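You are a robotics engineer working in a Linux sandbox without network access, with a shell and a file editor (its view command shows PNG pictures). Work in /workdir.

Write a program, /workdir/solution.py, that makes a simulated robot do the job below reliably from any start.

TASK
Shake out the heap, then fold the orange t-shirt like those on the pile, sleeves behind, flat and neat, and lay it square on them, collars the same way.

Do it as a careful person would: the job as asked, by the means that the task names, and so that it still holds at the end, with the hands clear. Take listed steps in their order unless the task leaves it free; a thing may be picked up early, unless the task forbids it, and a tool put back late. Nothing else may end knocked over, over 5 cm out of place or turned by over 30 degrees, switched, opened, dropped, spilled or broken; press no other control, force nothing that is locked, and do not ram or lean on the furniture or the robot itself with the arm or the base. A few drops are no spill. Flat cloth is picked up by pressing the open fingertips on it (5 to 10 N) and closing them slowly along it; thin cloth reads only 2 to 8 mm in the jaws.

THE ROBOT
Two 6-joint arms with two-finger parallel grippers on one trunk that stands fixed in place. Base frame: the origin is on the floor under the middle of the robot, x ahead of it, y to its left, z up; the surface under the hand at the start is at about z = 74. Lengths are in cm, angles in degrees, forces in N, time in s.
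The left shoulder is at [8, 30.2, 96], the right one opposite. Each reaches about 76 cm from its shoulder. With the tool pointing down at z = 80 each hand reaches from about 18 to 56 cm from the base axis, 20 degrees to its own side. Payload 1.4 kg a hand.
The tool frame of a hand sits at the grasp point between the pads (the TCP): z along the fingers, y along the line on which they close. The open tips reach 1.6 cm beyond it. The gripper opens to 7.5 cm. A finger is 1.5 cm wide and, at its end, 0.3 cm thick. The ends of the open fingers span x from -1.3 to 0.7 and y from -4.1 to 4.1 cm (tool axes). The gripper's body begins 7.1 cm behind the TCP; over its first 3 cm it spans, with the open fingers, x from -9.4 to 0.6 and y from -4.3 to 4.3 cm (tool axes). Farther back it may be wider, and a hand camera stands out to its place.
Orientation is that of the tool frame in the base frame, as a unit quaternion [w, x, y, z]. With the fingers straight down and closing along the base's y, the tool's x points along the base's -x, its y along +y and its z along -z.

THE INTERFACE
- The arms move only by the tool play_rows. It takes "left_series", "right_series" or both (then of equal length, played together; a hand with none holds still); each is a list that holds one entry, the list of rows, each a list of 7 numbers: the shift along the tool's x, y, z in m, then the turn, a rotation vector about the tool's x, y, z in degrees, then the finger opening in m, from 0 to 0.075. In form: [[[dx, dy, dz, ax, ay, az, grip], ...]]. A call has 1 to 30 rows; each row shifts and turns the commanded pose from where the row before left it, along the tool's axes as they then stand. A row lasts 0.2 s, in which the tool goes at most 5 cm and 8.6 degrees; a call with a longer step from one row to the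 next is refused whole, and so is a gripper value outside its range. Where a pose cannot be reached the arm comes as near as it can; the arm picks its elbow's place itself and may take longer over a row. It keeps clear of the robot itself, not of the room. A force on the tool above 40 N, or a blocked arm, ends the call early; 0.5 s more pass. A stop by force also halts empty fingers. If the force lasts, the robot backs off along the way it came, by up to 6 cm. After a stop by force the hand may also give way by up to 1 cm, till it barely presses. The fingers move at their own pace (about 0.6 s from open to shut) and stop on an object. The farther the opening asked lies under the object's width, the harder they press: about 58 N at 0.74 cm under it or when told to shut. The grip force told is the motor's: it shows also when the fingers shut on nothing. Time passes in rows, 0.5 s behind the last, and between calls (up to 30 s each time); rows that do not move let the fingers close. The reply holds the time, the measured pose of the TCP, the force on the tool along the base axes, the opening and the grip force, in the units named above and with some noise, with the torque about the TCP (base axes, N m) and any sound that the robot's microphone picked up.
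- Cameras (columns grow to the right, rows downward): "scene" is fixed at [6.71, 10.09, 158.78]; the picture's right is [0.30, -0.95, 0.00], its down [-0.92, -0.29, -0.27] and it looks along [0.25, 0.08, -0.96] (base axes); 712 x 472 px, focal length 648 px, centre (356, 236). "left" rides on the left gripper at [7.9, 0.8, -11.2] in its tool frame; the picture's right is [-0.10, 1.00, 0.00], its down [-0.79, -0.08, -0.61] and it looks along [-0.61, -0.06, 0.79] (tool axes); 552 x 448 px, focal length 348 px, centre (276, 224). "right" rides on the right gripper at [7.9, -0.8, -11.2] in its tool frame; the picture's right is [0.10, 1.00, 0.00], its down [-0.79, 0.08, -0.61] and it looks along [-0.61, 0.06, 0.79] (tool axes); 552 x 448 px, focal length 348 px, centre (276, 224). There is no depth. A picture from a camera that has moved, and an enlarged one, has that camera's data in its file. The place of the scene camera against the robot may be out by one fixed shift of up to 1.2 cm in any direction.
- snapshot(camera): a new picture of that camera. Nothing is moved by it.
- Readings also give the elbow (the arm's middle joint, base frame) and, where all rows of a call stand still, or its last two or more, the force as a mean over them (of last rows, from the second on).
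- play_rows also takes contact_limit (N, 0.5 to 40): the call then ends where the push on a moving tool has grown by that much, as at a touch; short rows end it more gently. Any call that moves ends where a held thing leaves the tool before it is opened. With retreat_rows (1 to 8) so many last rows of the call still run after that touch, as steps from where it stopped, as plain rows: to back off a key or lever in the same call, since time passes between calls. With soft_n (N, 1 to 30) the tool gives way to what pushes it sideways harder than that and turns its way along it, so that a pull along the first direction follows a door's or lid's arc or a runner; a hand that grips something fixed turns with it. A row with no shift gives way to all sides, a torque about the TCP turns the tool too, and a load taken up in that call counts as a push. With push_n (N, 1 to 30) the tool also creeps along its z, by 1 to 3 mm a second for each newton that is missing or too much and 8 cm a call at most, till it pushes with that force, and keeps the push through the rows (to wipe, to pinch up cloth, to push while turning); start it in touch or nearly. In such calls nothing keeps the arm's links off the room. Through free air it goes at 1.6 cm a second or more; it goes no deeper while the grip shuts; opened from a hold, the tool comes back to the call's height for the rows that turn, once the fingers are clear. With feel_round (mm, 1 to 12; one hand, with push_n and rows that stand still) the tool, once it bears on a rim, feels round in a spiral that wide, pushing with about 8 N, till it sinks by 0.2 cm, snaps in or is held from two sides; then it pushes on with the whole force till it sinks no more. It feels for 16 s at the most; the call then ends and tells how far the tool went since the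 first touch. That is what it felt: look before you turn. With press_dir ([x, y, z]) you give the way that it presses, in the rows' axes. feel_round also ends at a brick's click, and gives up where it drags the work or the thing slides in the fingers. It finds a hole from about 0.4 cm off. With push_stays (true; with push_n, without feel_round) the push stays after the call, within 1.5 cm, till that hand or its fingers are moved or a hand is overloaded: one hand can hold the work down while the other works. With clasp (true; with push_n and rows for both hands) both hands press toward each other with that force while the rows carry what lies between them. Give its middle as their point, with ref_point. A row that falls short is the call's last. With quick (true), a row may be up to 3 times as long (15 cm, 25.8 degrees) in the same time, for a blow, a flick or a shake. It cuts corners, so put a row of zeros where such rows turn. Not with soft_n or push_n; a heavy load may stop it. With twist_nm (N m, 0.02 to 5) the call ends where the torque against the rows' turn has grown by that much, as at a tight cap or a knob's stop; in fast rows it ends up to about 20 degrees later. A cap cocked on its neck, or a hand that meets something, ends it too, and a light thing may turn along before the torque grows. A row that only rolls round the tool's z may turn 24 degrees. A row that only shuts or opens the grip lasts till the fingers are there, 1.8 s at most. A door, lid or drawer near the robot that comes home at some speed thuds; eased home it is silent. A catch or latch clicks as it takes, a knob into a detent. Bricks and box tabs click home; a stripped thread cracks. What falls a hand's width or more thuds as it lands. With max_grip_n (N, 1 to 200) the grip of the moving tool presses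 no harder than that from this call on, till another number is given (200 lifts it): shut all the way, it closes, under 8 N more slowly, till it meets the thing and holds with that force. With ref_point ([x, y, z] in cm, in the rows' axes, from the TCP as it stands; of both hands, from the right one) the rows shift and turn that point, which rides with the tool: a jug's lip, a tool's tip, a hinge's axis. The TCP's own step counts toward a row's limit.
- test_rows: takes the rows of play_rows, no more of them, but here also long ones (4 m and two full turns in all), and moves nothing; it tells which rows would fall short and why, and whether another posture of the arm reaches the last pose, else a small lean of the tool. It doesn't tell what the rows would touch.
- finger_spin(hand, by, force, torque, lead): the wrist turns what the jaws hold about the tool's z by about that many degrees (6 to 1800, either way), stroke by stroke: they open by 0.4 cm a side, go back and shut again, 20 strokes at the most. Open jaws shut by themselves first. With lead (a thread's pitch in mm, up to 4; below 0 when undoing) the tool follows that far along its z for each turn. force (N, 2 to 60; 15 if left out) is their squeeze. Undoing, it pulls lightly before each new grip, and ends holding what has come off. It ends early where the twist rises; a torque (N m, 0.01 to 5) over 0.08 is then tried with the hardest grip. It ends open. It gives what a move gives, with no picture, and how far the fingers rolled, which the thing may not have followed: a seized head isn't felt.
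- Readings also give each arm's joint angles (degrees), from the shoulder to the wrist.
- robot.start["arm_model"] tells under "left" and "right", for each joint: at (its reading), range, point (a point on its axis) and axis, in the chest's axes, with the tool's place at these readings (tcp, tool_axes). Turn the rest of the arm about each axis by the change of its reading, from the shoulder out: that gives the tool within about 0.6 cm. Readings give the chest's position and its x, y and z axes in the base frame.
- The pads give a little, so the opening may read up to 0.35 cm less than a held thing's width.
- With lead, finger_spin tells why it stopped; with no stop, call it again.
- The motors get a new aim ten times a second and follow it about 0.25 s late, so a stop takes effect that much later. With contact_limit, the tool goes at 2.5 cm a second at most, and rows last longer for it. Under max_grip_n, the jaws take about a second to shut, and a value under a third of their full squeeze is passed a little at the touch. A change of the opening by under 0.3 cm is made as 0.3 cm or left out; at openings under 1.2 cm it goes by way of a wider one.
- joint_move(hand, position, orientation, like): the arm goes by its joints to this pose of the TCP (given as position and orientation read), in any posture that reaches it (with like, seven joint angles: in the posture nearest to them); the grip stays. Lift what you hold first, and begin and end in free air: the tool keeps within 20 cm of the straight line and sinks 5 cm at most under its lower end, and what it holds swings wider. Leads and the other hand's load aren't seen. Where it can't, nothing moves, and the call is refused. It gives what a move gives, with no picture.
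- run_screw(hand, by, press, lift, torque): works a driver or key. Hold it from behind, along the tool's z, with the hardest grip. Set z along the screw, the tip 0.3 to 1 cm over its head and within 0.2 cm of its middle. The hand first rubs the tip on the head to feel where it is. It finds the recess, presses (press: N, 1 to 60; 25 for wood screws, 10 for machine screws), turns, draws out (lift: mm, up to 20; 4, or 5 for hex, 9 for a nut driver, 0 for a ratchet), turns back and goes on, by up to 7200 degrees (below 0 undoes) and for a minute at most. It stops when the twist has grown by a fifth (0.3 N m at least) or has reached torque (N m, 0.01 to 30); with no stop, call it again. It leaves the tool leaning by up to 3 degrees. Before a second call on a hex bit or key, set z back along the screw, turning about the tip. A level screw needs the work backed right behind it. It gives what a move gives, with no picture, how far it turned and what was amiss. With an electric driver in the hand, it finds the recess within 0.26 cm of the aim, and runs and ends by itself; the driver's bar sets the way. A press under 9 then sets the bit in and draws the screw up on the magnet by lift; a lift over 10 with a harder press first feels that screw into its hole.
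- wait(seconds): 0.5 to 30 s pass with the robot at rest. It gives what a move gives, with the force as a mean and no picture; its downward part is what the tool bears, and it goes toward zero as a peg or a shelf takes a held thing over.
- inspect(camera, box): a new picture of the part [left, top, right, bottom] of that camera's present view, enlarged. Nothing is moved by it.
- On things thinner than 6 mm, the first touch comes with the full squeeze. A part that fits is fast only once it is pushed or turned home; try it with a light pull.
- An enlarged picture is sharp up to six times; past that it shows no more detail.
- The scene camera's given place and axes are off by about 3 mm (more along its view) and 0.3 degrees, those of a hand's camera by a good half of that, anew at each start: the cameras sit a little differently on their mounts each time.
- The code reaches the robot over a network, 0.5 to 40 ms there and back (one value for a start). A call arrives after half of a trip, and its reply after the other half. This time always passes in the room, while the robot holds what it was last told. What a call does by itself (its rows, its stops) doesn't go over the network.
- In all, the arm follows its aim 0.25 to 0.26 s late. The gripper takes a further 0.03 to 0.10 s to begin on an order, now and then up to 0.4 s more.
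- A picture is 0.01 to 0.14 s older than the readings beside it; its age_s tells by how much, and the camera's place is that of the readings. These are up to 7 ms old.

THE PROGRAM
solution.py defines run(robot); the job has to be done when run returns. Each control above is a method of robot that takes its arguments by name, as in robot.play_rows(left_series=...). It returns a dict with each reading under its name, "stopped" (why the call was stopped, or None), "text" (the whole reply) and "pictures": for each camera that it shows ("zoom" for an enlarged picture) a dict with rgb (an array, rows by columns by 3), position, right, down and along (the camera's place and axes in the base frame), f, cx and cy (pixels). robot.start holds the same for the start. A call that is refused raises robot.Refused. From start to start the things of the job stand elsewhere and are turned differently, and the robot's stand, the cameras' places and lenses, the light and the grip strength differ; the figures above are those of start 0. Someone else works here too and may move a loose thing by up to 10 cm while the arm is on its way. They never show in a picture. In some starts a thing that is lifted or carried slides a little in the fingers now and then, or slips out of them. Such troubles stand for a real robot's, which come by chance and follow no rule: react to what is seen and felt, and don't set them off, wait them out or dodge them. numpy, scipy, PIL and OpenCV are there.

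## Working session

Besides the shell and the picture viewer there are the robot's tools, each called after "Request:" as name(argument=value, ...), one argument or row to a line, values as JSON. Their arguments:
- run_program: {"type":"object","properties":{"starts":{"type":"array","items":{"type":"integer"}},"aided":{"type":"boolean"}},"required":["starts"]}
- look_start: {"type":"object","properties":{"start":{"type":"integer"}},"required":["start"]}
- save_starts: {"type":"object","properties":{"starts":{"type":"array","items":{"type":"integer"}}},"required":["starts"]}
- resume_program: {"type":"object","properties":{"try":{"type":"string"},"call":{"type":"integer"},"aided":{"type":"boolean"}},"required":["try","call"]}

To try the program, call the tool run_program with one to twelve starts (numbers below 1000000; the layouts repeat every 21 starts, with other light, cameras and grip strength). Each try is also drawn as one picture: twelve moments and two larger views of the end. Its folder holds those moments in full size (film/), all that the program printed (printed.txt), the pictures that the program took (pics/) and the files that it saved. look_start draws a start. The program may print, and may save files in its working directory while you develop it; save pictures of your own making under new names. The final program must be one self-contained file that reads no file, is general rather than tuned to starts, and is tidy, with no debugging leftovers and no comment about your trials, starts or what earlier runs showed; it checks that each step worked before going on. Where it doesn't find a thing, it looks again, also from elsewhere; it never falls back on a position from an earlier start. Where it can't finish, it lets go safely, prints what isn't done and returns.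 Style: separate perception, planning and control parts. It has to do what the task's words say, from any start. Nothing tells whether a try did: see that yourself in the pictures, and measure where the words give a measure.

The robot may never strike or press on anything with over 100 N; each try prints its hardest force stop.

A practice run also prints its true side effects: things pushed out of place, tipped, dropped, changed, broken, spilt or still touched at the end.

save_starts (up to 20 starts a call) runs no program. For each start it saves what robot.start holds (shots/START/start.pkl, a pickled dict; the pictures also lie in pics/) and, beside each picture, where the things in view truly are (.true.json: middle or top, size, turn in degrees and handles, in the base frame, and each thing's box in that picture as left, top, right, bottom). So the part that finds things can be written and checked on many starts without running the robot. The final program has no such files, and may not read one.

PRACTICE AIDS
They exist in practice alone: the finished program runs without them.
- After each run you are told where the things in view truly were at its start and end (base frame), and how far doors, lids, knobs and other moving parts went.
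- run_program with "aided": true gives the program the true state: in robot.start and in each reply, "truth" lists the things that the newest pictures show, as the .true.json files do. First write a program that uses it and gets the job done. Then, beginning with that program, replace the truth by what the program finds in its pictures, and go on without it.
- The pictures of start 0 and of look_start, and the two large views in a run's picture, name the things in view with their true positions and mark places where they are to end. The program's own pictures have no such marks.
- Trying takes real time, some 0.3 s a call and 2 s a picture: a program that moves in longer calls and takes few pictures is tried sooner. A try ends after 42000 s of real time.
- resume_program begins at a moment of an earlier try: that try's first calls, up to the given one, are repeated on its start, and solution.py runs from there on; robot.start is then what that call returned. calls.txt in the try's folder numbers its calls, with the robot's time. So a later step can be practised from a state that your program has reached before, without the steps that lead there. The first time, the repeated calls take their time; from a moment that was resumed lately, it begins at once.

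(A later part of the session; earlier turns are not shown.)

```bash
cd /workdir && cat src/f_task.py
```

```text
# ------------------------------------------------------------------ the job

MIDDLE = 16.0  # the y along which the shirt is spread out
BENCH = Place(vec(37, 33), -38.0)  # where it lies between its two folds
DOT_TO_FOLD = 15.2
DOT_ON_PILE = vec(-2.6, 0.0)
PACKET_TOP = PILE_TOP + 2.6
SIDE_LINE = {LEFT: 1.8, RIGHT: 28.6}  # how far from the cross fold each hand holds the side fold
# Ways of the hands, as (distance along the lay, height[, forward tilt]).
WHIP = [(45.5, 143.5), (34.5, 144.5), (30.5, 149.5), (42.5, 146.5), (53.5, 137.5), (66.5, 135.5), (61.5, 145), (62.5, 143),
        (62.5, 128.5), (57, 117), (48.5, 106), (40, 96)]
CROSS_LAY = [(32, 108), (26, 103.5), (2, 81, 15), (-1, 77.3, 25)]
SIDE_LAY = [(-2.5, 126.5), (18, 107.5), (14, 104), (-11.3, 86, 20), (-14.3, 82.2, 30)]


class Job:
    def __init__(self, robot):
        self.arms = Arms(robot)
        self.eyes = Eyes(robot, self.arms)
        self.pile = self.home = self.edge = None
        self.on_pile, self.top_dot = False, DOT_ON_PILE

    # ---- looking and pinching

    def park(self, sides=SIDES):
        goals = {side: parked(side) for side in sides if norm(self.arms.command[side][0] - parked(side)[0]) > 1}
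        if goals:
            self.arms.travel(goals, 0.045)
        for side in sides:
            self.arms.anchor(side)

    def doubts(self, outline, place, size):
        """The parts of an outline's rim, on a rectangle of the table, beyond which the cloth may go on unseen."""
        rim = outline.rim[~outline.by_table]
        rim = rim[(place.outside(rim, size) < 0) & (rim[:, 0] > self.edge + 2.5) & (rim[:, 1] < TABLE_LEFT)
                  & (self.pile.outside(rim, BOARD_SIZE) > 5)]
        return rim if len(rim) * CELL > 3 else rim[:0]

    def survey(self, place, size, sides=SIDES, height=TABLE + 0.6):
        """The shirt's outline; these free hands look at what the fixed camera misses of it on a rectangle."""
        self.park(sides)
        views, spots = self.eyes.look("scene"), place.grid(size, 10)
        spots = spots[(spots[:, 0] > self.edge + 1) & (spots[:, 1] < TABLE_LEFT)]
        for side in sides:
            try:
                outline = Outline(views, self.pile, height)
                if not len(self.doubts(outline, place, size)):
                    return outline
            except Trouble:
                pass
            closer = self.eyes.look_at(side, spots, unseen(views, spots))
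            error = hand_error(closer[0], views, place.origin, 34)
            note("aligned", side, *error)
            views = views + [view.moved(*error) for view in closer]
        return Outline(views, self.pile, height)

    def pinch(self, pinches, views):
        """Pinch places found in these views, each hand steered by its own camera; a miss is tried again, deeper inside."""
        for _ in range(2):
            pinches = {side: pinch._replace(spot=np.maximum(pinch.spot, (self.edge + 1.5, -np.inf))) for side, pinch in pinches.items()}
            poses, steered = plan_pinches(pinches, self.arms.command, self.pile), {}
            self.arms.hover(poses)
            for side, pinch in pinches.items():
                _, shift = hand_error(self.eyes.glance(side), views, pinch.spot, 13)
                note("hover", side, pinch, shift)
                steered[side] = pinch._replace(spot=pinch.spot - shift * min(1, 2.5 / (norm(shift) + 1e-6)), yaw=yaw_of(poses[side][1]))
            self.arms.press_and_close(plan_pinches(steered, self.arms.command, self.pile))
            pinches = {side: pinch._replace(spot=pinch.spot + pinch.deeper) for side, pinch in pinches.items() if not self.arms.holds(side)}
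            if not pinches:
                return
            self.arms.let_go(pinches)
        raise Trouble("the fingers caught no cloth")

    # ---- the pile

    def fit_pile(self, guess):
        """Look over the pile, and again from elsewhere as long as it isn't seen well; gives its place and the views."""
        self.park()
        views = self.eyes.look("scene")
        self.edge = self.edge or near_edge(views)
        searched = [Place(shoulder(RIGHT)[:2] + 40 * towards(heading), 0.0) for heading in (-5, -55, 40)]
        place = guess or searched.pop(0)
        for _ in range(5):
            spots = place.grid(FOLDED_SIZE + 4, 7)
            views += self.eyes.look_at(RIGHT, spots, unseen(views, spots))
            pile, quality = find_pile(views, guess)
            note("pile", pile, quality)
            if quality > 0.5:
                return pile, views
            guess, place = None, pile if quality > 0.25 or not searched else searched.pop(0)
        raise Trouble("the pile was not found")

    def find_top_dot(self, pile, views):
        """The disc on the pile's top shirt: as the fixed camera shows it, else as seen from just above."""
        near, height = pile.spot(*DOT_ON_PILE), PACKET_TOP if self.on_pile else PILE_TOP
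        dot = find_dot([view for view in views if view.hand is None], near, height)
        return find_dot(self.eyes.look_down(RIGHT, at_height(near, height)), near, height) if dot is None else dot

    def locate_pile(self, guess):
        """Find the pile's heading by its rim and its exact place by the disc on top."""
        self.pile, views = self.fit_pile(guess)
        dot = self.find_top_dot(self.pile, views)
        note("top dot", None if dot is None else self.pile.local(dot))
        if dot is not None and norm(self.pile.local(dot) - self.top_dot) < 4.5:
            self.pile = Place(dot, self.pile.heading).moved(*-self.top_dot)

    def move_pile(self, misfit):
        """Slide the pile about as long as that makes its place fit better."""
        for _ in range(5):
            push = plan_push(self.pile, misfit)
            if push is None:
                break
            expected = Place(*after_push(self.pile.origin, self.pile.heading, push))
            note("push", push, expected, misfit(*expected))
            try:
                self.arms.push_pile(self.pile, push)
            except Trouble as trouble:
                note("TROUBLE push", trouble)
                self.arms.follow([self.arms.path(RIGHT).rise(TABLE + 14)])
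                expected = self.pile
            self.locate_pile(expected)

    def restore_pile(self):
        """Slide the pile back to where it stood."""
        home = self.home
        if home is not None:
            self.locate_pile(self.pile)
            self.move_pile(lambda origin, heading: (norm(origin - home.origin) / 1.5) ** 2 + (wrap(heading - home.heading) / 3.5) ** 2)
            self.home = None if norm(self.pile.origin - home.origin) < 3 else home

    # ---- shaking out

    def take_tips(self, outline, tips):
        """Pinch the cloth just inside a point of its rim, with each hand named."""
        inward = {side: outline.inward(tip) for side, tip in tips.items()}
        self.pinch({side: Pinch(tip + 2.2 * inward[side], 1.8 * inward[side], bearing(inward[side])) for side, tip in tips.items()},
                   outline.views)

    def pick_up(self):
        """Take the shirt by its rim, wherever that is within easy reach; gives the hand that holds it."""
        if self.on_pile:
            self.park()
            self.on_pile, self.top_dot = False, DOT_ON_PILE
            self.pinch({RIGHT: Pinch(self.pile.spot(-11), 4 * self.pile.axes[0], self.pile.heading + 90, height=PILE_TOP)},
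                       self.eyes.look("scene"))
            self.arms.carry(way(RIGHT, self.arms.command[RIGHT][0] + 35 * UP))
            return RIGHT
        self.park()
        try:
            outline = Outline(self.eyes.look("scene"), self.pile, TABLE + 1.5)
        except Trouble:
            outline = self.survey(Place(vec(48, MIDDLE), 0.0), (50, 64), height=TABLE + 1.5)
        costs = {side: np.maximum(radius_of(side, outline.rim) - 48, 0) + 2 * np.maximum(self.edge + 11 - outline.rim[:, 0], 0)
                 + 3 * np.maximum(8 - self.pile.outside(outline.rim, BOARD_SIZE), 0) + 0.1 * norm(outline.rim - vec(38, 0))
                 + 5 * ~outline.by_table + 3 * (side == LEFT) for side in SIDES}
        side = min(SIDES, key=lambda side: costs[side].min())
        self.take_tips(outline, {side: outline.rim[costs[side].argmin()]})
        return side

    def leave_to(self, keeper):
        """Leave the shirt to one hand, and take the other away."""
        other = OTHER[keeper]
        if self.arms.holds(other):
            self.arms.carry({**way(keeper, vec(36, 10 + 8 * SIGN[keeper], 112)), **way(other, vec(38, 10 + 22 * SIGN[other], 104))}, speed=6)
        self.arms.let_go([other])
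        self.park([other])

    def shake(self, side):
        """Shake the shirt out as it hangs from one hand."""
        top = vec(36, 10 - 4 * SIGN[side], 146)
        self.arms.carry(way(side, self.arms.command[side][0] + 15 * UP, top), speed=8)
        self.arms.whip(way(side, top - 9 * UP, top, top - 9 * UP, top, top))

    def take_tail(self, holder, length):
        """Shake the shirt, trail it over the table and take its lowest point with the other hand."""
        taker, trail = OTHER[holder], Place(vec(max(35, self.edge + 13), 8), 78 * SIGN[holder])
        self.shake(holder)
        for _ in range(3):
            reach = min(40, length - 18)
            self.arms.carry(way(holder, at_height(trail.spot(-12), min(146, TABLE + length + 12)),
                                at_height(trail.spot(reach), TABLE + max(15, length - reach - 6))), speed=6)
            outline = self.survey(trail.moved(-12), (30, 26), [taker])
            tip = outline.tip(-trail.axes[0])
            note("tail", tip)
            if radius_of(taker, tip) < PINCH_REACH - 2 and self.pile.outside(tip, BOARD_SIZE) > 4:
                return self.take_tips(outline, {taker: tip})
            length = np.clip(length - trail.local(tip)[0], 35, 90)
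        raise Trouble("the shirt's end did not come within reach")

    def hang(self):
        """Lift the shirt between the hands and stretch it; gives its ridge."""
        place, ridge = Place(vec(32, MIDDLE), 0.0), Ridge(np.clip(self.arms.span() - 3, 32, 58) / 2)
        self.arms.carry(ridge.way(place, [(3, 112), (0, 138)]), speed=6)
        return self.arms.tauten(ridge, place, 138)

    def lay_away(self, ridge):
        """Lay the hanging shirt down with its lowest edge toward the robot, still holding it; gives its outline."""
        place, ridge = Place(vec(max(31, self.edge + 9), MIDDLE), 0.0), ridge.wider(-0.8)
        far, depth = 69 - place.origin[0], np.interp(2 * ridge.half, (45, 60, 70, 75), (66, 58, 51, 46))
        for allowed in (13, 21):
            self.arms.carry(ridge.way(place, [(-1, min(146, TABLE + depth + 9))]), rest=3)
            self.arms.carry(ridge.way(place, [(1, TABLE + depth), (far - 3, TABLE + max(10, depth - 0.9 * (far - 4))), (far, 84)]))
            try:
                outline = Outline(self.eyes.look("scene"), self.pile)
                landed = place.local(outline.tip(vec(-1, 0)))[0]
            except Trouble:
                landed = 28
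            note("landed", landed)
            if -7 < landed < allowed:
                return outline
            depth = np.clip(depth - landed + 2, 24, 66)
        raise Trouble("the shirt's lower edge did not come within reach")

    def take_hem(self, outline, corners):
        """Pinch these two ends of the hem, the first with the left hand."""
        place = Place(np.mean(corners, 0), bearing(corners[0] - corners[1]) - 90)
        self.pinch({side: Pinch(corner + vec(2.0, -1.5 * SIGN[side]) @ place.axes, vec(1.4, -1.4 * SIGN[side]) @ place.axes,
                                place.heading + 90, 40, place.heading) for side, corner in zip(SIDES, corners)}, outline.views)

    def take_lowest(self, ridge):
        """Move the nearer hand on to the corner that hangs lowest, or both to the hem if that does; gives those hands."""
        outline = self.lay_away(ridge)
        tip = outline.tip(vec(-1, 0))
        band = Place(vec(tip[0], MIDDLE), 0.0), (22, 64)
        doubts = self.doubts(outline, *band)
        side = LEFT if tip[1] > MIDDLE or radius_of(RIGHT, tip) > PINCH_REACH - 2 else RIGHT
        if len(doubts):
            side = LEFT if doubts[:, 1].mean() > outline.spots[outline.spots[:, 0] < tip[0] + 11, 1].mean() else RIGHT
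            note("doubts", len(doubts), doubts.mean(0), side)
            self.arms.let_go([side])
            outline = self.survey(*band, [side])
        corners = outline.hem()
        takers = SIDES if corners else (side,)
        self.arms.let_go([side for side in takers if self.arms.holds(side)])
        if corners:
            self.take_hem(outline, corners)
        else:
            self.take_tips(outline, {side: outline.tip(vec(-1, 0))})
        return takers

    def find_hem(self):
        """Shake the shirt out and go from corner to corner till it hangs by both ends of its hem; gives that ridge."""
        failures, grips = 0, [SIDES]
        for _ in range(18):
            holders = self.arms.holders()
            try:
                if not holders:
                    first = self.pick_up()
                    self.take_tail(first, 60)
                    self.leave_to(OTHER[first])
                elif len(holders) == 1:
                    self.take_tail(holders[0], 76)
                    grips = [(OTHER[holders[0]],)]
                elif len(grips) > 5 or grips[1:][-3:] == 3 * grips[-1:]:
                    self.leave_to(grips[-1][0])
                else:
                    ridge = self.hang()
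                    if grips[-1] == SIDES and -8.5 < 2 * ridge.half - HEM_WIDTH < 2.5:
                        return ridge
                    if grips[-1] == SIDES or 2 * ridge.half < HEM_WIDTH:
                        self.leave_to(grips[-1][0])
                    else:
                        grips.append(self.take_lowest(ridge))
                failures = 0
            except Trouble as trouble:
                note("TROUBLE hem", trouble)
                failures, holders = failures + 1, self.arms.holders()
                self.leave_to(holders[0]) if holders and failures < 2 else self.put_down()
        raise Trouble("the hem was not found")

    def fling(self, ridge):
        """Whip the shirt out by its hem and let it land flat, collar away; gives the place of its hem."""
        place, hem = Place(vec(0, MIDDLE), 0.0), max(24, self.edge + 1)
        self.arms.carry(ridge.wider(0.6).way(place, [(57.5, 147)]), rest=3)
        self.arms.whip(ridge.wider(0.6).way(place, WHIP))
        self.arms.carry(ridge.way(place, [(hem + 3, 80), (hem, 77.3)]), speed=3.5)
        self.arms.let_go()
        return place.moved(hem - 1.5)

    def turn_round(self):
        """Swap the ends of the hem between the hands, so that the shirt's other face will come up."""
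        ridge, place = Ridge(12), Place(vec(max(39, self.edge + 16), 0), -90.0)
        for half, back, angle, height in ((18, 20, 90, 132), (15, 31, 60, 128), (13, 30, 45, 100)):
            self.arms.carry(Ridge(half).way(place.moved(-back, 0, angle), [(0, height)]), speed=6)
        self.arms.carry(ridge.way(place, [(-10, 82), (0, 77.5)]), speed=4)
        self.arms.let_go()
        outline = self.survey(place, (12, 34))
        self.take_tips(outline, {side: outline.tip(unit(vec(1, -0.5 * sign)) @ place.axes, place.spot(0, -sign * ridge.half))
                                 for side, sign in SIGN.items()})

    def spread(self):
        """Get the shirt to lie flat and face up; gives the line along which to fold it across, its width and the views."""
        rumpled, face_up = 0, False
        for _ in range(7):
            ridge = self.find_hem()
            place = self.fling(ridge)
            try:
                outline = self.survey(place.moved(26), (52, 54))
                body, width = outline.body(place)
                dot = find_dot(outline.views, body.spot(44), TABLE + 0.4)
                note("spread", body, width, None if dot is None else body.local(dot))
                if width and dot is not None:
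                    return body.moved(body.local(dot)[0] - DOT_TO_FOLD), width, outline.views
                rumpled, face_up = 0 if width else rumpled + 1, not width and (face_up or dot is not None)
                self.take_hem(outline, [outline.tip(unit(vec(-1, sign)), place.spot(0, ridge.half * sign)) for sign in SIGN.values()])
                if rumpled > 1:
                    rumpled, face_up = 0, False
                    self.leave_to(LEFT)
                elif not face_up:
                    face_up = True
                    self.turn_round()
            except Trouble as trouble:
                note("TROUBLE spread", trouble)
                face_up, holders = False, self.arms.holders()
                self.leave_to(holders[0]) if holders else self.put_down()
        raise Trouble("the shirt would not lie flat")

    # ---- folding

    def fold_across(self, line, width, views):
        """Lift the shirt by its side seams on this line, and lay it on the bench with its lower half underneath."""
        self.pinch({side: Pinch(line.spot(0, (width / 2 - 2.2) * sign), -1.3 * sign * line.axes[1], line.heading, 30, line.heading + 80)
                    for side, sign in SIGN.items()}, views)
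        ridge = self.arms.ridge(line.heading)
        taut = ridge.wider(2.8 + 0.6 * max(0, HEM_WIDTH - width))
        note("ridge", ridge)
        self.arms.carry(ridge.wider(-1).way(line, [(0, 84), (2, 104)]))
        self.arms.carry(ridge.wider(-1).way(BENCH, [(26, 116)]))
        self.arms.carry(taut.way(BENCH, [(33, 112)]), speed=2.5, rest=2)
        self.arms.carry(taut.way(BENCH, CROSS_LAY), speed=3.5)
        self.arms.let_go()

    def locate_top(self):
        """If the shirt lies well on the bench: its frame at the middle of the fold, how much too long it is, and the views."""
        outline = self.survey(BENCH.moved(14, -4), (44, 44))
        fold, length, right, left = outline.top_half(BENCH)
        dot = find_dot(outline.views, fold.spot(DOT_TO_FOLD), TABLE + 0.8)
        if dot is None:
            raise Trouble("the print does not show on the folded shirt")
        heading = knit_heading(outline.views[0], Place(dot, fold.heading), TABLE + 0.8) or fold.heading
        u, v = fold.local(dot)
        note("half", fold, length, right - v, left - v, heading, u, v)
        longer = u - FOLDED_SIZE[0] / 2 - DOT_ON_PILE[0]
        if (abs(longer) > 2.4 or abs(length - FOLDED_SIZE[0]) > 4 or abs(heading - fold.heading) > 6
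                or min(v - right, left - v) < FOLDED_SIZE[1] / 2 + 3):
            raise Trouble("the fold across is not neat")
        return Place(dot, heading).moved(-u), longer, outline.views

    def take_side_line(self, top, views):
        """Pinch all layers at both ends of the line along which the right side is to be folded, and lift them."""
        side_line = -FOLDED_SIZE[1] / 2
        self.pinch({side: Pinch(top.spot(SIDE_LINE[side], side_line), sign * top.axes[0], top.heading + 90, 20, top.heading)
                    for side, sign in SIGN.items()}, views)
        line = top.moved(np.mean([*SIDE_LINE.values()]), side_line, 90)
        ridge = self.arms.ridge(line.heading)
        note("ridge", ridge)
        self.arms.carry(ridge.wider(-0.5).way(line, [(0, 84), (4, 100), (6, 124)]), speed=3.5)
        return ridge

    def lay_error(self):
        """How far the laid shirt is shifted and turned on the pile, if the fixed camera shows its print."""
        views, wanted = self.eyes.look("scene"), self.pile.spot(*self.top_dot)
        dot = find_dot(views, wanted, PACKET_TOP)
        if dot is None:
            return np.zeros(3)
        heading = knit_heading(views[0], Place(dot, self.pile.heading), PACKET_TOP) or self.pile.heading
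        return vec(*self.pile.local(dot) - self.top_dot, heading - self.pile.heading)

    def lay_on_pile(self, top, longer, views):
        """Lay the shirt on the pile, to the left and back, so that both sides end up behind it; lay it anew till it is square."""
        ridge = self.take_side_line(top, views)
        aim = self.pile.moved(np.mean([*SIDE_LINE.values()]) - (FOLDED_SIZE[0] + longer) / 2)
        self.arms.carry(ridge.way(aim.moved(angle=90), [(6, 128)]), speed=3.5)
        self.on_pile, self.top_dot = True, DOT_ON_PILE + (longer / 2, 0)
        for tries_left in (2, 1, 0):
            place = aim.moved(angle=90)
            self.arms.carry(ridge.wider(3.5).way(place, [(-3, 128)]), speed=2.5, rest=3)
            self.arms.carry(ridge.wider(3.5).way(place, SIDE_LAY), speed=2.5)
            error = self.lay_error()
            note("laid", error)
            if not tries_left or (np.abs(error) < (1.1, 1.0, 2.6)).all():
                break
            aim = aim.moved(*-0.9 * np.clip(error, (-4, -4, -9), (4, 4, 9)))
            self.arms.carry(ridge.wider(2).way(place, [(-11.3, 86, 20), (3, 104), (2, 122)]), speed=4)
        self.arms.let_go()

    def check_packet(self):
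        """Make sure that the shirt lies square on the pile, print up, with nothing hanging over."""
        pile, views = self.fit_pile(self.pile)
        dot, wanted = self.find_top_dot(self.pile, views), self.top_dot
        self.top_dot = vec(np.inf, 0) if dot is None else self.pile.local(dot)
        note("packet", self.top_dot - wanted, overhang(views, pile), self.pile.local(pile.origin), pile.heading - self.pile.heading)
        if np.abs(self.top_dot - wanted).max() > 2.6 or overhang(views, pile) > 15:
            raise Trouble("the shirt does not lie square on the pile")

    def put_down(self):
        """Lay whatever the hands hold in the middle of the table, and let it go."""
        holders, place = self.arms.holders(), Place(vec(44, MIDDLE), 0.0)
        try:
            if len(holders) == 1:
                self.leave_to(holders[0])
            if holders:
                self.on_pile, self.top_dot = False, DOT_ON_PILE
                ways = Ridge(13).way(place, [(0, 132), (0, 86)])
                self.arms.carry({side: ways[side] for side in holders})
        finally:
            self.arms.let_go()
            self.park()

    def fold(self):
        """One go at the whole job."""
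        if self.pile is None:
            self.pile, _ = self.fit_pile(None)
        self.fold_across(*self.spread())
        self.locate_top()
        self.locate_pile(self.pile)
        self.home = self.home or self.pile
        self.move_pile(lay_strain)
        self.lay_on_pile(*self.locate_top())
        self.check_packet()
        self.restore_pile()
        self.park()


def run(robot):
    job = Job(robot)
    for _ in range(3):
        try:
            return job.fold()
        except Trouble as trouble:
            print("Not done:", trouble)
            note("TROUBLE job", trouble)
            for step in (job.put_down, job.restore_pile, job.park):
                try:
                    step()
                except Trouble as trouble:
                    print("Not tidied up:", trouble)
                    note("TROUBLE tidy", trouble)
```

```bash
cd /workdir && cat src/a_head.py src/c_perception.py
```

```text
"""Shake out a heaped t-shirt, fold it like those on the pile and lay it on them.

Lengths are in cm, angles in degrees and forces in N, all in the robot's base frame.
"""
from collections import namedtuple
from copy import copy

import cv2
import numpy as np
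from scipy import ndimage
from scipy.optimize import least_squares, minimize
from scipy.spatial.transform import Rotation

LEFT, RIGHT = "left", "right"
SIDES = (LEFT, RIGHT)
SIGN = {LEFT: 1.0, RIGHT: -1.0}
OTHER = {LEFT: RIGHT, RIGHT: LEFT}
UP = np.array([0.0, 0.0, 1.0])

TABLE = 74.0
TABLE_LEFT = 50.0  # the table reaches at least this far to the left
BOARD_SIZE = np.array([38.0, 31.0])
BOARD_TOP = 75.0
FOLDED_SIZE = np.array([37.2, 28.6])
PILE_TOP = 78.9
HEM_WIDTH = 46.4
SHIRT_LENGTH = 67.5


class Trouble(Exception):
    """A step did not work out."""


def vec(*values):
    return np.array(values, float)


def wrap(angle):
    return (angle + 180) % 360 - 180


def norm(v):
    return np.linalg.norm(v, axis=-1)


def unit(v):
    return v / np.maximum(norm(v), 1e-9)[..., None]


def bearing(v):
    return np.degrees(np.arctan2(v[..., 1], v[..., 0]))


def towards(angle):
    return vec(np.cos(np.radians(angle)), np.sin(np.radians(angle)))


def turned(v, angle):
    return (turn(2, angle)[..., :2, :2] @ v[..., None])[..., 0]


def at_height(spots, height):
    spots = np.asarray(spots, float)[..., :2]
    return np.concatenate([spots, np.full(spots.shape[:-1] + (1,), height)], -1)


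def turn(axis, angle):
    """Rotation matrices about a coordinate axis."""
    a = np.radians(np.asarray(angle, float))
    i, j = (axis + 1) % 3, (axis + 2) % 3
    m = np.zeros(a.shape + (3, 3))
    m[..., axis, axis] = 1
    m[..., i, i] = m[..., j, j] = np.cos(a)
    m[..., j, i], m[..., i, j] = np.sin(a), -np.sin(a)
    return m


def angle_between(a, b):
    return np.degrees(np.arccos(np.clip(((a * b).sum((-1, -2)) - 1) / 2, -1, 1)))


class Place(namedtuple("Place", "origin heading")):
    """A frame on the table top: u runs along the heading, v to its left."""

    @property
    def axes(self):
        return np.stack([towards(self.heading), towards(self.heading + 90)])

    def spot(self, u, v=0.0):
        return self.origin + vec(u, v) @ self.axes

    def local(self, spots):
        return (np.asarray(spots)[..., :2] - self.origin) @ self.axes.T

    def moved(self, u=0.0, v=0.0, angle=0.0):
        return Place(self.spot(u, v), self.heading + angle)

    def grid(self, size, count):
        """Spots all over a rectangle of this size round the origin."""
        parts = np.linspace(-0.5, 0.5, count)
        return np.array([self.spot(u * size[0], v * size[1]) for u in parts for v in parts])

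    def outside(self, spots, size):
        """Signed distance from a rectangle of this size round the origin."""
        return (np.abs(self.local(spots)) - np.asarray(size) / 2).max(-1)
# ------------------------------------------------------------------ perception

CELL = 0.25
GRID = np.stack(np.meshgrid(np.arange(0, 105, CELL), np.arange(-100, 70, CELL), indexing="ij"), -1)
WORK_AREA = np.stack(np.mgrid[27:80, -55:48], -1).astype(float)
USUAL_WOOD = vec(0.26, 0.42)
FINGER_OUTLINE = np.array([[0.9, -0.2, 2.1], [0.9, 0.7, 2.1], [-1.4, -0.2, 2.1], [-1.4, 0.7, 2.1],
                           [0.9, -0.2, -7.5], [0.9, 3.0, -7.5], [0.9, 2.9, -4.0], [-3.0, 2.9, -4.0]])
PALM_OUTLINE = np.array([[x, y, z] for x in (-6.0, 1.2) for y in (-5.3, 5.3) for z in (-6.9, -10.0)])


def blur(image, sigma):
    return cv2.GaussianBlur(image.astype(np.float32), (0, 0), sigma)


def ramp(value, low, high):
    return np.clip((value - low) / (high - low), 0, 1)


def disc(radius):
    size = 2 * int(round(radius / CELL)) + 1
    return cv2.getStructuringElement(cv2.MORPH_ELLIPSE, (size, size))


def glare(rays):
    """How much a ray's slant toward the light behind the table may wash colours out (0 to 1)."""
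    return ramp(rays[..., 0] / np.maximum(-rays[..., 2], 1e-6), 0.3, 0.75)


class View:
    """One picture with its camera, and for each pixel how much it looks like cloth, wood or neither."""

    def __init__(self, picture, hand=None, wood_colour=None):
        self.origin = vec(*picture["position"])
        self.axes = np.array([picture["right"], picture["down"], picture["along"]], float)
        self.focal, self.centre = picture["f"], vec(picture["cx"], picture["cy"]) - 0.5
        self.hand = hand
        self.rgb = blur(np.asarray(picture["rgb"]), 0.9)
        self.free = np.ones(self.rgb.shape[:2], np.float32)
        if hand is not None:
            self._hide_gripper(*hand)
        red, green, blue = np.moveaxis(np.log(self.rgb + 14), -1, 0)
        self.shade, self.tint = green, np.stack([red - green, green - blue], -1)
        self.wood_colour = self._find_wood_colour() if wood_colour is None else wood_colour
        self._classify(USUAL_WOOD if self.wood_colour is None else self.wood_colour)

    def _hide_gripper(self, point, frame, gap):
        fingers = [(FINGER_OUTLINE + vec(0, gap / 2, 0)) * vec(1, sign, 1) for sign in (1, -1)]
        for outline in fingers + [PALM_OUTLINE]:
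            pixels = np.clip(self.project(in_tool(point, frame, outline)), -2e4, 2e4)
            cv2.fillConvexPoly(self.free, cv2.convexHull(pixels.astype(np.int32)), 0)

    def _find_wood_colour(self):
        """The table's tint under this camera's cast: the least red of the warm colours in the work area."""
        points = at_height(WORK_AREA, TABLE)
        rgb, tint = self.sample(self.rgb, points), self.sample(self.tint, points)
        tint = tint[(self.sample(self.free, points) > 0.9) & (self.steepness(points) > 0.6) & (rgb[..., 0] < 235)
                    & (rgb[..., 1] > 50) & (tint[..., 0] > 0.11) & (tint[..., 1] > 0.22)]
        if len(tint) < 200:
            return None
        return np.median(tint[tint[:, 0] < np.percentile(tint[:, 0], 20) + 0.1], 0)

    def _classify(self, wood_colour):
        """Cloth is redder than the wood round it; where the red is burnt out, it is still the yellower of the two."""
        red, green = self.rgb[..., 0], self.rgb[..., 1]
        reddish, yellowish = np.moveaxis(self.tint - wood_colour.astype(np.float32), -1, 0)
        self.burnt = ramp(red, 225, 248)
        by_red = reddish - 0.15 * yellowish + 0.03 * ramp(green, 110, 160)
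        by_yellow = yellowish + 0.16 * ramp(green, 160, 225) - 0.05
        orange = by_red + self.burnt * (by_yellow - by_red)
        warm = ramp(np.minimum(reddish + 0.3 * self.burnt + 0.14, yellowish + 0.24), -0.03, 0.03)
        legible = self.free * ramp(red, 25, 45) * ramp(green, 240, 195)
        orange = ramp(orange - self._wood_limit(orange, warm * self.free), -0.03, 0.03)
        self.cloth, self.wood, self.grey = legible * warm * orange, legible * warm * (1 - orange), legible * (1 - warm)
        self.ink = legible * ramp(reddish, -0.1, -0.25) * ramp(yellowish, -0.2, -0.1) * (1 - self.burnt)

    def _wood_limit(self, orange, warm):
        """For each pixel how orange wood may be there, judged from the surfaces nearby that have a grain."""
        points, cell = at_height(GRID[::2, ::2], TABLE), 2 * CELL
        warm = (self.sample(warm, points) > 0.7) * (self.steepness(points) > 0.45)
        orange, blue = self.sample(blur(orange, 1.0), points), self.sample(np.log(blur(self.rgb[..., 2], 1.0) + 14), points)

        def mean(values, radius):
            return blur(values * warm, radius / cell) / (blur(warm, radius / cell) + 1e-4)

        dx, dy = np.gradient(mean(blue, 0.5) - mean(blue, 1.3))
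        scale = 1 / np.maximum(dx ** 2 + dy ** 2, 0.012 ** 2)
        grain = np.hypot(mean(scale * (dx ** 2 - dy ** 2), 2.0), mean(scale * 2 * dx * dy, 2.0))
        weight = warm * ramp(grain, 0.6, 0.85) * ramp(orange, 0.17, 0.11)
        for _ in range(2):
            total, count = (blur(values, 3 / cell) + 0.3 * blur(values, 10 / cell) for values in (orange * weight, weight))
            level = total / (count + 0.01)
            weight = weight * ramp(orange - level, 0.1, 0.05)
        spread = np.sqrt(blur(weight * (orange - level) ** 2, 5 / cell) / (blur(weight, 5 / cell) + 0.01))
        limit = level + 0.04 + (0.025 + 1.8 * spread) * ramp(grain, 0.4, 0.85) + 0.04 * ramp(count, 0.03, 0.0)
        corners = np.float32([[0, 0], [1, 0], [1, 1], [0, 1]]) * 40 + (160, 120)
        spots = points[corners[:, 1].astype(int), corners[:, 0].astype(int)]
        local = (spots - self.origin) @ self.axes.T
        mapping = cv2.getPerspectiveTransform(np.float32(corners), np.float32(self.centre + self.focal * local[:, :2] / local[:, 2:]))
        return cv2.warpPerspective(np.float32(limit), mapping, self.free.shape[::-1], borderValue=0.1)

    def burnt_box(self):
        """The part of the picture in which the work area is overexposed, if there is much of it."""
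        points = at_height(WORK_AREA, TABLE)
        burnt = (self.sample(self.free * (self.rgb[..., 1] > 190) * self.burnt, points) > 0.5) & (self.steepness(points) > 0.65)
        if burnt.sum() < 250:
            return None
        low, high = np.percentile(self.project(points[burnt]), [1, 99], axis=0)
        size = vec(*self.free.shape[::-1])
        half = np.maximum((high - low) / 2 + 10, size / 6)
        return [int(edge) for edge in np.clip([(low + high) / 2 - half, (low + high) / 2 + half], 0, size).ravel()]

    def moved(self, spin, shift):
        """This hand's view, had the hand been turned about its TCP and shifted that much."""
        view, spin = copy(self), Rotation.from_rotvec(spin, degrees=True).as_matrix()
        view.axes, view.origin = self.axes @ spin.T, self.hand[0] + at_height(shift, 0) + spin @ (self.origin - self.hand[0])
        return view

    def project(self, points):
        local = (points - self.origin) @ self.axes.T
        return self.centre + self.focal * local[..., :2] / np.maximum(local[..., 2:], 0.1)

    def sample(self, image, points):
        """The image's values at a 2-D array of points; 0 outside the picture."""
        pixels = self.project(points).astype(np.float32)
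        return cv2.remap(image.astype(np.float32, copy=False), pixels, None, cv2.INTER_LINEAR)

    def through(self, points, height):
        """Where the rays to these points cross another height."""
        rays = points - self.origin
        return self.origin + rays * ((height - self.origin[2]) / rays[..., 2:])

    def steepness(self, points):
        return -unit(points - self.origin)[..., 2]

    def evidence(self, points):
        """Cloth, wood and grey at a 2-D array of points, each weighted by how far this view can be trusted there."""
        trust = ramp(self.steepness(points), 0.5, 0.75) * (1.0 if self.hand is None else 0.4)
        pale = trust * (1 - 0.8 * glare(points - self.origin))
        return np.array([trust * self.sample(self.cloth, points), pale * self.sample(self.wood, points),
                         pale * self.sample(self.grey, points)])

    def off_pile(self, points, pile, size, low, high):
        """How far the rays to these points pass by a block on the pile's place."""
        return np.min([pile.outside(self.through(points, height), size) for height in np.linspace(low, high, 3)], 0)


def hand_error(view, references, centre, reach):
    """The turn and the shift of a hand that make its view of the cloth's edges round a spot agree with other views."""
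    cell = 0.3 + reach / 100
    steps = np.arange(-reach, reach, cell)
    points = at_height(centre + np.stack(np.meshgrid(steps, steps, indexing="ij"), -1), TABLE + 0.4)
    cloth, wood, _ = sum(reference.evidence(points) for reference in references)
    target, known = (cloth - wood) / (cloth + wood + 0.01), ramp(cloth + wood, 0.1, 0.3) * ramp(view.steepness(points), 0.4, 0.55)
    colours = np.dstack([view.cloth, view.wood])

    def misfit(p, softness):
        cloth, wood = np.moveaxis(view.moved(p[:3], p[3:]).sample(colours, points), -1, 0)
        return np.append(blur(known * (cloth - wood - target * (cloth + wood)), softness / cell)[::2, ::2], p * (0.5, 0.5, 0.5, 1.1, 1.1))

    def slopes(p, softness):
        return np.stack([misfit(p + step, softness) - misfit(p - step, softness) for step in 0.15 * np.eye(5)], 1) / 0.3

    p = np.zeros(5)
    for softness in (1.8, 0.7):
        for _ in range(4):
            errors, slope = misfit(p, softness), slopes(p, softness)
            weights = np.append(1 / np.hypot(1, errors[:-5] / 0.4), np.ones(5))
            p = p - np.linalg.solve(slope.T * weights @ slope, slope.T * weights @ errors)
    return p[:3], p[3:]


def pile_misfit(samples, pile, softness):
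    """How badly a pile at this place explains the sampled colours."""
    total = 0.0
    for view, points, cloth, wood, grey in samples:
        shirts = ramp(view.off_pile(points, pile, FOLDED_SIZE + 0.2, BOARD_TOP + 0.7, PILE_TOP - 0.6), softness, -softness)
        rim = ramp(view.off_pile(points, pile, BOARD_SIZE, TABLE, BOARD_TOP), softness, -softness) * (1 - shirts)
        total += shirts @ (wood - cloth) + rim @ (wood - 0.5 * grey)
    return total


def cloth_vote(views, points):
    """From 1 where the views agree on cloth to -1 where they agree on wood; 0 where neither is seen."""
    cloth, wood, _ = sum(view.evidence(points) for view in views)
    return (cloth - wood) / (cloth + wood + 0.05)


def unseen(views, spots):
    """Which of these spots on the table show neither cloth nor wood."""
    return sum(view.evidence(at_height(spots, TABLE + 1)[None])[:2, 0].sum(0) for view in views) < 0.15


def pile_candidates(views):
    """The best rough place for a rectangle of the pile's size, and the best one that lies across it."""
    points = at_height(GRID[::4, ::4], PILE_TOP - 1)
    score = cloth_vote(views, points).astype(np.float32)
    offsets = np.stack(np.mgrid[-30:31, -30:31], -1)
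    found = []
    for heading in range(-90, 90, 6):
        gap = Place(vec(0, 0), heading).outside(offsets, FOLDED_SIZE)
        match = cv2.filter2D(score, -1, (gap < -0.5) - 0.4 * ((gap > 1) & (gap < 5)), borderType=cv2.BORDER_CONSTANT)
        found.append((match.max(), Place(points.reshape(-1, 3)[match.argmax(), :2], heading)))
    best = max(found, key=lambda item: item[0])[1]
    across = [item for item in found if abs(wrap(2 * (item[1].heading - best.heading))) > 130]
    return [best, max(across, key=lambda item: item[0])[1]]


def fit_pile(views, pile):
    """Refine the pile's place."""
    for reach, softness, stride in ((8, 2.0, 4), (4.5, 0.5, 2)):
        points = at_height(GRID[::stride, ::stride], PILE_TOP - 2)
        points = points[np.abs(pile.outside(points, FOLDED_SIZE + 2)) < reach][None]
        samples = []
        for view in views:
            colours = view.evidence(points)[:, 0]
            seen = colours.sum(0) > 0.02
            samples.append((view, points[0, seen], *colours[:, seen]))
        simplex = softness * np.vstack([np.zeros(3), np.diag([1.0, 1.0, 3.0])])
        fit = minimize(lambda p: pile_misfit(samples, pile.moved(*p), softness) + 0.02 * p @ p, np.zeros(3),
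                       method="Nelder-Mead", options={"initial_simplex": simplex, "xatol": 0.05, "fatol": 0.5})
        pile = pile.moved(*fit.x)
    return pile


def overhang(views, pile):
    """The area of cloth that shows beside the pile."""
    points = at_height(GRID[::2, ::2], TABLE + 1)
    points = points[pile.outside(points, FOLDED_SIZE) < 12][None]
    cloth, wood, _ = sum(view.evidence(points) * (view.off_pile(points, pile, FOLDED_SIZE, TABLE, PILE_TOP + 3) > 2.5) for view in views)
    return (cloth > 2 * wood + 0.15).sum() * (2 * CELL) ** 2


def lettering(views, pile):
    """How much the tint varies where the pile's print would be."""
    points = at_height([[pile.spot(u, v) for v in np.arange(-7, 7, 0.3)] for u in np.arange(-11, -4, 0.3)], PILE_TOP)
    spreads, weights = [], []
    for view in views:
        seen = view.sample(view.cloth + view.wood, points) > 0.5
        spreads.append(np.abs(np.diff(view.sample(view.tint[..., 0], points)[::3], axis=0))[seen[:-3:3] & seen[3::3]].sum())
        weights.append(seen.sum() / 3)
    return sum(spreads) / (sum(weights) + 1)


def find_pile(views, guess=None):
    """The pile's place, heading toward its collars, and how much of its rim was seen to fit (0 to 1)."""
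    points = GRID[::2, ::2]
    fits = []
    for start in [guess] if guess else pile_candidates(views):
        pile = fit_pile(views, start)
        rim = at_height(points[np.abs(pile.outside(points, FOLDED_SIZE) + 2.5) < 1], PILE_TOP)
        round_it = at_height(points[np.abs(pile.outside(points, BOARD_SIZE) - 3) < 1], TABLE)
        fits.append(((cloth_vote(views, rim[None]) > 0).mean() * (cloth_vote(views, round_it[None]) < -0.2).mean() ** 0.5, pile))
    quality, pile = max(fits, key=lambda fit: fit[0])
    if guess is None:
        note("lettering", 100 * lettering(views, pile), 100 * lettering(views, pile.moved(angle=180)))
        pile = pile.moved(angle=180 * (lettering(views, pile.moved(angle=180)) > 1.5 * lettering(views, pile)))
    return Place(pile.origin, wrap(pile.heading)), quality
```

```bash
cd /workdir && cat src/c_shirt.py src/e_control.py
```

```text
HALO = 0.6  # how far an outline lies outside the cloth's true edge


def near_edge(views):
    """How far ahead the table begins in front of the robot."""
    points = at_height(np.stack(np.mgrid[8:32:0.5, -8:44:2], -1), TABLE)
    cloth, wood, grey = sum(view.evidence(points) for view in views)
    return np.median(points[np.cumsum(cloth + wood - grey, 0).argmin(0), 0, 0])


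def find_dot(views, near, height):
    """The middle of the pale disc that is printed on the shirt's chest, from the first view that shows it near this spot."""
    offsets = np.stack(np.mgrid[-32:33, -32:33], -1) * 0.5
    points, radius = at_height(near + offsets, height), norm(offsets[22:-22, 22:-22])
    core, ring = (np.float32(part / part.sum()) for part in (radius < 2.4, (radius > 3.5) & (radius < 4.8)))
    for view in views:
        blue, cloth, free = (view.sample(image, points) for image in (np.log(view.rgb[..., 2] + 14), view.cloth, view.free))
        inside, round_it = (cv2.filter2D(blue * free, -1, part) / (cv2.filter2D(free, -1, part) + 1e-3) for part in (core, ring))
        score = ((inside - round_it) * (cv2.filter2D(cloth, -1, ring) > 0.4) * (cv2.filter2D(free, -1, core) > 0.6)
                 * (view.steepness(points) > 0.45) * (norm(offsets) < 11))
        note("dot", score.max(), points.reshape(-1, 3)[score.argmax()])
        if score.max() > 0.55 and cv2.filter2D(free, -1, ring).flat[score.argmax()] > 0.75:
            return points[score > 0.85 * score.max()].mean(0)[:2]
    return None


def knit_heading(view, near, height):
    """The way in which the knit's ribs, and so the shirt's length, run round a place; None if they don't show."""
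    offsets = np.stack(np.mgrid[-60:61, -60:61], -1) * 0.2
    points = at_height(near.origin + offsets, height)
    weight = (cv2.erode(view.sample(view.cloth, points), np.ones((5, 5))) > 0.6) * ramp(norm(offsets), 12, 6)
    shade = view.sample(view.shade, points)
    spectrum = np.abs(np.fft.fft2(np.clip(shade - blur(shade, 4), -0.04, 0.04) * weight, (1024, 1024)))
    headings = near.heading + np.arange(-25, 25.1, 0.5)
    waves = towards(headings + 90)[..., None] / np.arange(1.1, 1.45, 0.02) * 0.2 * 1024
    strength = spectrum[tuple(waves.round().astype(int))].max(1)
    note("knit", headings[strength.argmax()], strength.max() / (np.median(strength) + 1e-9))
    return headings[strength.argmax()] if strength.max() > 4 * np.median(strength) else None


def straight_line(along, across):
    """Offset and slant of the line that most of these points follow, and how far they stray from it."""
    fit = least_squares(lambda p: across - p[0] - p[1] * along, (np.median(across), 0.0), loss="cauchy", f_scale=0.5)
    return fit.x[0], np.degrees(np.arctan(fit.x[1])), np.percentile(np.abs(fit.fun), 85)


class Outline:
    """The patch that the loose shirt covers, seen from above at some height."""

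    def __init__(self, views, pile, height=TABLE + 0.6):
        points, self.views = at_height(GRID, height), views
        cloth, wood, grey = sum(view.evidence(points) * (view.off_pile(points, pile, FOLDED_SIZE + 2.5, BOARD_TOP, PILE_TOP) > 0)
                                for view in views)
        mask = np.uint8((cloth + wood > 0.15) & (blur(cloth - wood - 0.3 * grey, 0.3 / CELL) > 0))
        mask = cv2.morphologyEx(cv2.morphologyEx(mask, cv2.MORPH_OPEN, disc(0.75)), cv2.MORPH_CLOSE, disc(0.75))
        labels, count = ndimage.label(mask)
        sizes = np.bincount(labels[(GRID[..., 0] > 16) & (GRID[..., 0] < 75)], minlength=count + 1)[1:]
        if not count or sizes.max() * CELL ** 2 < 40:
            raise Trouble("the shirt is not in sight")
        mask = ndimage.binary_fill_holes(labels == sizes.argmax() + 1)
        rim = tuple(max(cv2.findContours(np.uint8(mask), cv2.RETR_EXTERNAL, cv2.CHAIN_APPROX_NONE)[0], key=len)[:, 0].T[::-1])
        self.spots, self.rim = GRID[mask], GRID[rim]
        self.by_table = cv2.dilate(np.uint8((wood > 0.15) & ~mask), disc(1.5))[rim] > 0

    def inward(self, spot, radius=6.0):
        """The direction in which the cloth lies from a spot on its rim."""
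        return unit(self.spots[norm(self.spots - spot) < radius].mean(0) - spot)

    def tip(self, direction, near=None):
        """The point of the cloth that juts out farthest in a direction; with near, within a hand's breadth of that."""
        rim = self.rim if near is None else self.rim[norm(self.rim - near) < 7]
        if not len(rim):
            raise Trouble("a corner of the shirt is not where it was put")
        reach = rim @ direction
        front = rim[reach > reach.max() - 0.4]
        return front[norm(front - np.median(front, 0)).argmin()]

    def hem(self):
        """The two ends, left one first, of a straight edge of the hem's length that faces the robot, or None."""
        front = self.rim[self.rim[:, 0] < self.rim[:, 0].min() + 24]
        best, least = None, 0.75
        for slant in range(-30, 31, 5):
            place = Place(vec(0, 0), slant)
            u, v = place.local(front).T
            near = u < u.min() + 9
            left, right = (front[near][(SIGN[side] * 0.8 * v - u)[near].argmax()] for side in SIDES)
            place, width = Place((left + right) / 2, bearing(left - right) - 90), norm(left - right)
            u, v = place.local(self.spots).T
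            edge = np.array([u[np.abs(v - part * width) < 1].min(initial=9) for part in np.linspace(-0.45, 0.45, 15)])
            body = np.mean([np.ptp(v[np.abs(u - depth) < 0.5]) if (np.abs(u - depth) < 0.5).any() else 0 for depth in (5, 10)])
            misfit = max(abs(width - 44) / 7, np.abs(edge).max() / 4.5, abs(body - width) / 8, abs(place.heading) / 25)
            if misfit < least:
                best, least = (left, right), misfit
        note("hem", best, least)
        return best

    def ends(self, place, lines):
        """Where the cloth begins and ends along a place's axis, on lines at these distances to its left."""
        u, v = place.local(self.spots).T
        strips = [u[np.abs(v - line) < 0.5] for line in lines]
        if not all(len(strip) for strip in strips):
            raise Trouble("the shirt does not lie where it was put")
        return np.array([(strip.min() + HALO, strip.max() - HALO) for strip in strips]).T

    def sides(self, place, lines):
        """The cloth's right and left edges on lines across a place's axis."""
        return self.ends(place.moved(angle=90), -np.asarray(lines))

    def body(self, place):
        """For a shirt spread out from this place: its frame at the middle of the hem, and its width if it lies flat."""
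        lines = np.arange(5.0, 33)
        for _ in range(2):
            right, left = self.sides(place, lines)
            offset, slant, _ = straight_line(lines, (left + right) / 2)
            place = place.moved(0, offset, slant)
        hem = self.ends(place, np.linspace(-18, 18, 13))[0]
        right, left = self.sides(place, lines)
        width = np.median((left - right)[-9:])
        note("body", place, width, np.percentile(left - right, 15), np.round(hem, 1), np.round(right[::3], 1), np.round(left[::3], 1))
        flat = -2.6 < width - HEM_WIDTH < 2 and np.percentile(left - right, 15) > HEM_WIDTH - 5 and np.ptp(np.sort(hem)[2:-2]) < 4.5
        return place.moved(np.median(hem), np.median((left + right)[-9:]) / 2), width if flat else None

    def top_half(self, place):
        """For a shirt folded across: its frame, from the fold toward the collar, its length, and its right and left edges."""
        lines = np.linspace(-18, 18, 19)
        offset, slant, stray = straight_line(lines, self.ends(place, lines)[0])
        place = place.moved(offset, 0, -slant)
        right, left = np.median(self.sides(place, np.arange(2.0, 6)), 1)
        far = self.ends(place, lines)[1]
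        note("top", place, stray, right, left, np.round(far, 1))
        return place, far[3:-3].max(), right, left
# ------------------------------------------------------------------ control


class Arms:
    """Drives both hands and keeps track of what they were last told."""

    def __init__(self, robot):
        self.robot, self.state = robot, robot.start
        self.command = {side: (*self.pose(side), OPEN) for side in SIDES}
        self.adrift = set()  # hands whose commanded pose is known only roughly, as a move ended early

    def pose(self, side):
        w, x, y, z = self.state[side + "_orientation"]
        return vec(*self.state[side + "_position"]), Rotation.from_quat([x, y, z, w]).as_matrix()

    def gap(self, side):
        return self.state[side + "_finger_gap"]

    def holds(self, side):
        return self.command[side][2] == 0 and self.gap(side) > 0.07

    def holders(self):
        return [side for side in SIDES if self.holds(side)]

    def path(self, side):
        return Path(side, *self.command[side])

    def play(self, poses, **options):
        """Play one row for each (point, frame, grip); a call that ends early is a Trouble."""
        for first in range(0, len(next(iter(poses.values()))), 30):
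            series, before = {}, dict(self.command)
            for side, steps in poses.items():
                rows = []
                for point, frame, grip in steps[first:first + 30]:
                    origin, axes, _ = self.command[side]
                    spin = Rotation.from_matrix(axes.T @ frame).as_rotvec(degrees=True)
                    rows.append([*map(float, axes.T @ (point - origin) / 100), *map(float, spin), round(float(grip), 4)])
                    self.command[side] = (point, frame, grip)
                series[side + "_series"] = [rows]
            note("check", self, poses, first)
            try:
                self.state = self.robot.play_rows(**series, **options)
            except self.robot.Refused as refusal:
                self.command = before
                raise Trouble(f"a move was refused: {refusal}")
            note("moved", self, poses)
            if self.state["stopped"] or "out of reach" in self.state["text"]:
                for side in poses:
                    self.command[side] = (*self.pose(side), min(OPEN, self.gap(side) / 100) * (self.gap(side) > 1.5))
                    self.adrift.add(side)
                raise Trouble(f"a move ended early: {self.state['stopped'] or 'out of reach'}")

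    def follow(self, paths, speed=4.6):
        """Play paths together at this many cm a row."""
        if speed > 5:
            self.play(sample_paths(list(paths), speed, 2 * speed), quick=True)
        else:
            self.play(sample_paths(list(paths), speed, 8))

    def travel(self, goals, grip=None, low=None):
        """Swing free hands to their poses, one after the other if they would meet; then straight down to low."""
        plans = []
        for late in (None, *goals):
            paths = {}
            for side in SIDES:
                path = paths[side] = self.path(side)
                path.rise(min(85, goals[side][0][2]) if side in goals else 0)
                for its_turn in (side != late, side == late):
                    path.swing(*goals[side], grip) if its_turn and side in goals else path.stay(0)
            gap = clearance(*[(paths[side].points, paths[side].frames) for side in SIDES])[len(Path.PARTS):].min()
            plans.append((gap, paths))
            if gap > 2.5:
                break
        paths = max(plans, key=lambda plan: plan[0])[1]
        if low is not None:
            for side in goals:
                paths[side].stay(0.7).line(*low[side], rows=2, fit=False)
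        self.follow([paths[side] for side in goals], speed=8)

    def anchor(self, side):
        """Tell a hand in free air its pose anew, if that has become uncertain."""
        if side in self.adrift:
            point, frame, _ = self.command[side]
            x, y, z, w = Rotation.from_matrix(frame).as_quat().tolist()
            try:
                self.state = self.robot.joint_move(hand=side, position=point.tolist(), orientation=[w, x, y, z],
                                                   like=list(self.state[side + "_joint angles"]))
            except self.robot.Refused:
                return
            note("anchored", side, self.pose(side)[0] - point, angle_between(self.pose(side)[1], frame))
            self.adrift.remove(side)

    def hover(self, poses):
        """Bring the open fingers just over the poses at which they will pinch."""
        self.travel({side: (point + 8 * UP, frame) for side, (point, frame) in poses.items()}, 0.045,
                    {side: (point + 2 * UP, frame) for side, (point, frame) in poses.items()})

    def press_and_close(self, poses):
        """Press the open fingertips on the cloth and shut them along it."""
        paths = []
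        for side, (point, frame) in poses.items():
            point = point - at_height(0.4 * towards(heading_of(side, point)), 0)
            path = self.path(side).line(point + 1.8 * UP, frame, rows=1, fit=False).line(point, frame, rows=2, fit=False)
            paths.append(path.line(*braced(side, point, frame, -PRESS * UP), rows=3, fit=False).stay(1).stay(3, 0))
        self.follow(paths)

    def let_go(self, sides=SIDES):
        """Open the fingers a little, then lift them off the cloth."""
        paths = []
        for side in sides:
            path = self.path(side).stay(2, max(0.03, self.command[side][2]))
            back = np.clip(radius_of(side, path.end) - 60, 0, 5) * towards(heading_of(side, path.end))
            paths.append(path.line(path.end + at_height(-back, np.clip(110 - path.end[2], 0, 7))))
        if paths:
            self.follow(paths)

    def span(self):
        """How far apart the hands' fingertips are."""
        left, right = (self.pose(side)[0] + TIP * self.command[side][1][:, 2] for side in SIDES)
        return norm(left - right)

    def ridge(self, heading):
        """The ridge that the hands hold now, if it faces this way."""
        return Ridge(self.span() / 2, tuple(wrap(yaw_of(self.command[side][1]) - heading) for side in SIDES))

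    def carry(self, ways, speed=4.6, rest=0):
        """Take what the hands hold through these poses, then rest some rows."""
        paths = []
        for side, poses in ways.items():
            path = self.path(side).rise(TABLE + 3)
            for pose in poses:
                path.line(*pose)
            paths.append(path.stay(rest))
        self.follow(paths, speed)

    def whip(self, ways):
        """Throw what the hands hold through these poses, one quick row for each."""
        rows = {side: [] for side in ways}
        for side, poses in ways.items():
            _, frame, grip = self.command[side]
            for point, wanted in poses:
                spin = Rotation.from_matrix(frame.T @ wanted).as_rotvec(degrees=True)
                frame = frame @ Rotation.from_rotvec(spin * min(1, 20 / max(norm(spin), 1e-6)), degrees=True).as_matrix()
                rows[side].append((point, frame, grip))
        self.play(rows, quick=True)

    def tauten(self, ridge, place, height):
        """Draw the hands apart till the cloth holds them back; gives the ridge at its own length."""
        while ridge.half < 41 and 2 * ridge.half - self.span() < 2.4:
            ridge = ridge.wider(3.6)
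            self.carry(ridge.way(place, [(0, height)]), speed=1.8)
        note("taut", 2 * ridge.half, self.span())
        return ridge.wider(-1.3 * (2 * ridge.half - self.span()))

    def _feel_table(self, point, frame):
        """Touch down with the right hand's shut fingertips; gives how far below their reading they really are."""
        point = point + (TABLE - in_tool(point, frame, SHUT_TIP)[:, 2].min()) * UP
        self.travel({RIGHT: (point + 13 * UP, frame)}, 0.0, {RIGHT: (point + 4 * UP, frame)})
        self.follow([self.path(RIGHT).line(*braced(RIGHT, point, frame, -1.5 * UP), rows=6, fit=False).stay(1)])
        sag = in_tool(*self.pose(RIGHT), SHUT_TIP)[:, 2].min() - TABLE
        note("sag", sag)
        return np.clip(sag, -0.3, 0.2)

    def push_pile(self, pile, push):
        """Push the pile by its board with the right hand, keeping the fingertips just off the table."""
        poses = push_poses(pile, push)
        point, frame, inward = poses[0]
        sag = self._feel_table(point - 4 * inward, frame)
        ways = [(point - 2.5 * inward, frame)] + [(point + inward * min(step, 1), frame)
                                                  for step, (point, frame, inward) in enumerate(poses)]
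        raised = 0.0
        for point, frame in ways:
            self.follow([self.path(RIGHT).line(point + (sag + raised) * UP, frame, rows=2, fit=False)], speed=1.8)
            note("step", raised, {RIGHT: self.pose(RIGHT)[0] - point - sag * UP})
            raised += 0.7 * np.clip(point[2] + sag - self.pose(RIGHT)[0][2], -1, 1)
        path, inward = self.path(RIGHT), poses[-1][2]
        self.follow([path.line(path.end - 3.5 * inward + 0.8 * UP, rows=2, fit=False).line(path.end - inward + 12 * UP)])


class Eyes:
    """Takes pictures, and remembers how each camera renders the table."""

    def __init__(self, robot, arms):
        self.robot, self.arms, self.wood_colours = robot, arms, {}
        self.wood_colours[LEFT] = View(robot.start["pictures"][LEFT], (*arms.pose(LEFT), arms.gap(LEFT))).wood_colour

    def _view(self, camera, picture):
        hand = (*self.arms.pose(camera), self.arms.gap(camera)) if camera in SIDES else None
        view = View(picture, hand, self.wood_colours.get(camera))
        self.wood_colours[camera] = view.wood_colour
        note("view", camera, picture, view)
        return view

    def glance(self, camera):
        return self._view(camera, self.robot.snapshot(camera=camera)["pictures"][camera])

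    def look(self, camera):
        """A view from a camera, and a closer, darker one where part of the table is burnt out."""
        views = [self.glance(camera)]
        box = views[0].burnt_box()
        if box:
            views.append(self._view(camera, self.robot.inspect(camera=camera, box=box)["pictures"]["zoom"]))
        return views

    def look_at(self, side, spots, wanted):
        """Views of some spots, above all the wanted ones, from a pose of the hand that is made for them."""
        self.arms.travel({side: viewpoint(side, spots, wanted, self.arms.command[OTHER[side]])}, 0.0)
        return self.look(side)

    def look_down(self, side, point):
        """Views from just above a point, where the slant of the hand's camera matters least."""
        self.arms.travel({side: (point + 8 * UP, leaning(side, point + 8 * UP))}, OPEN)
        return self.look(side)
```

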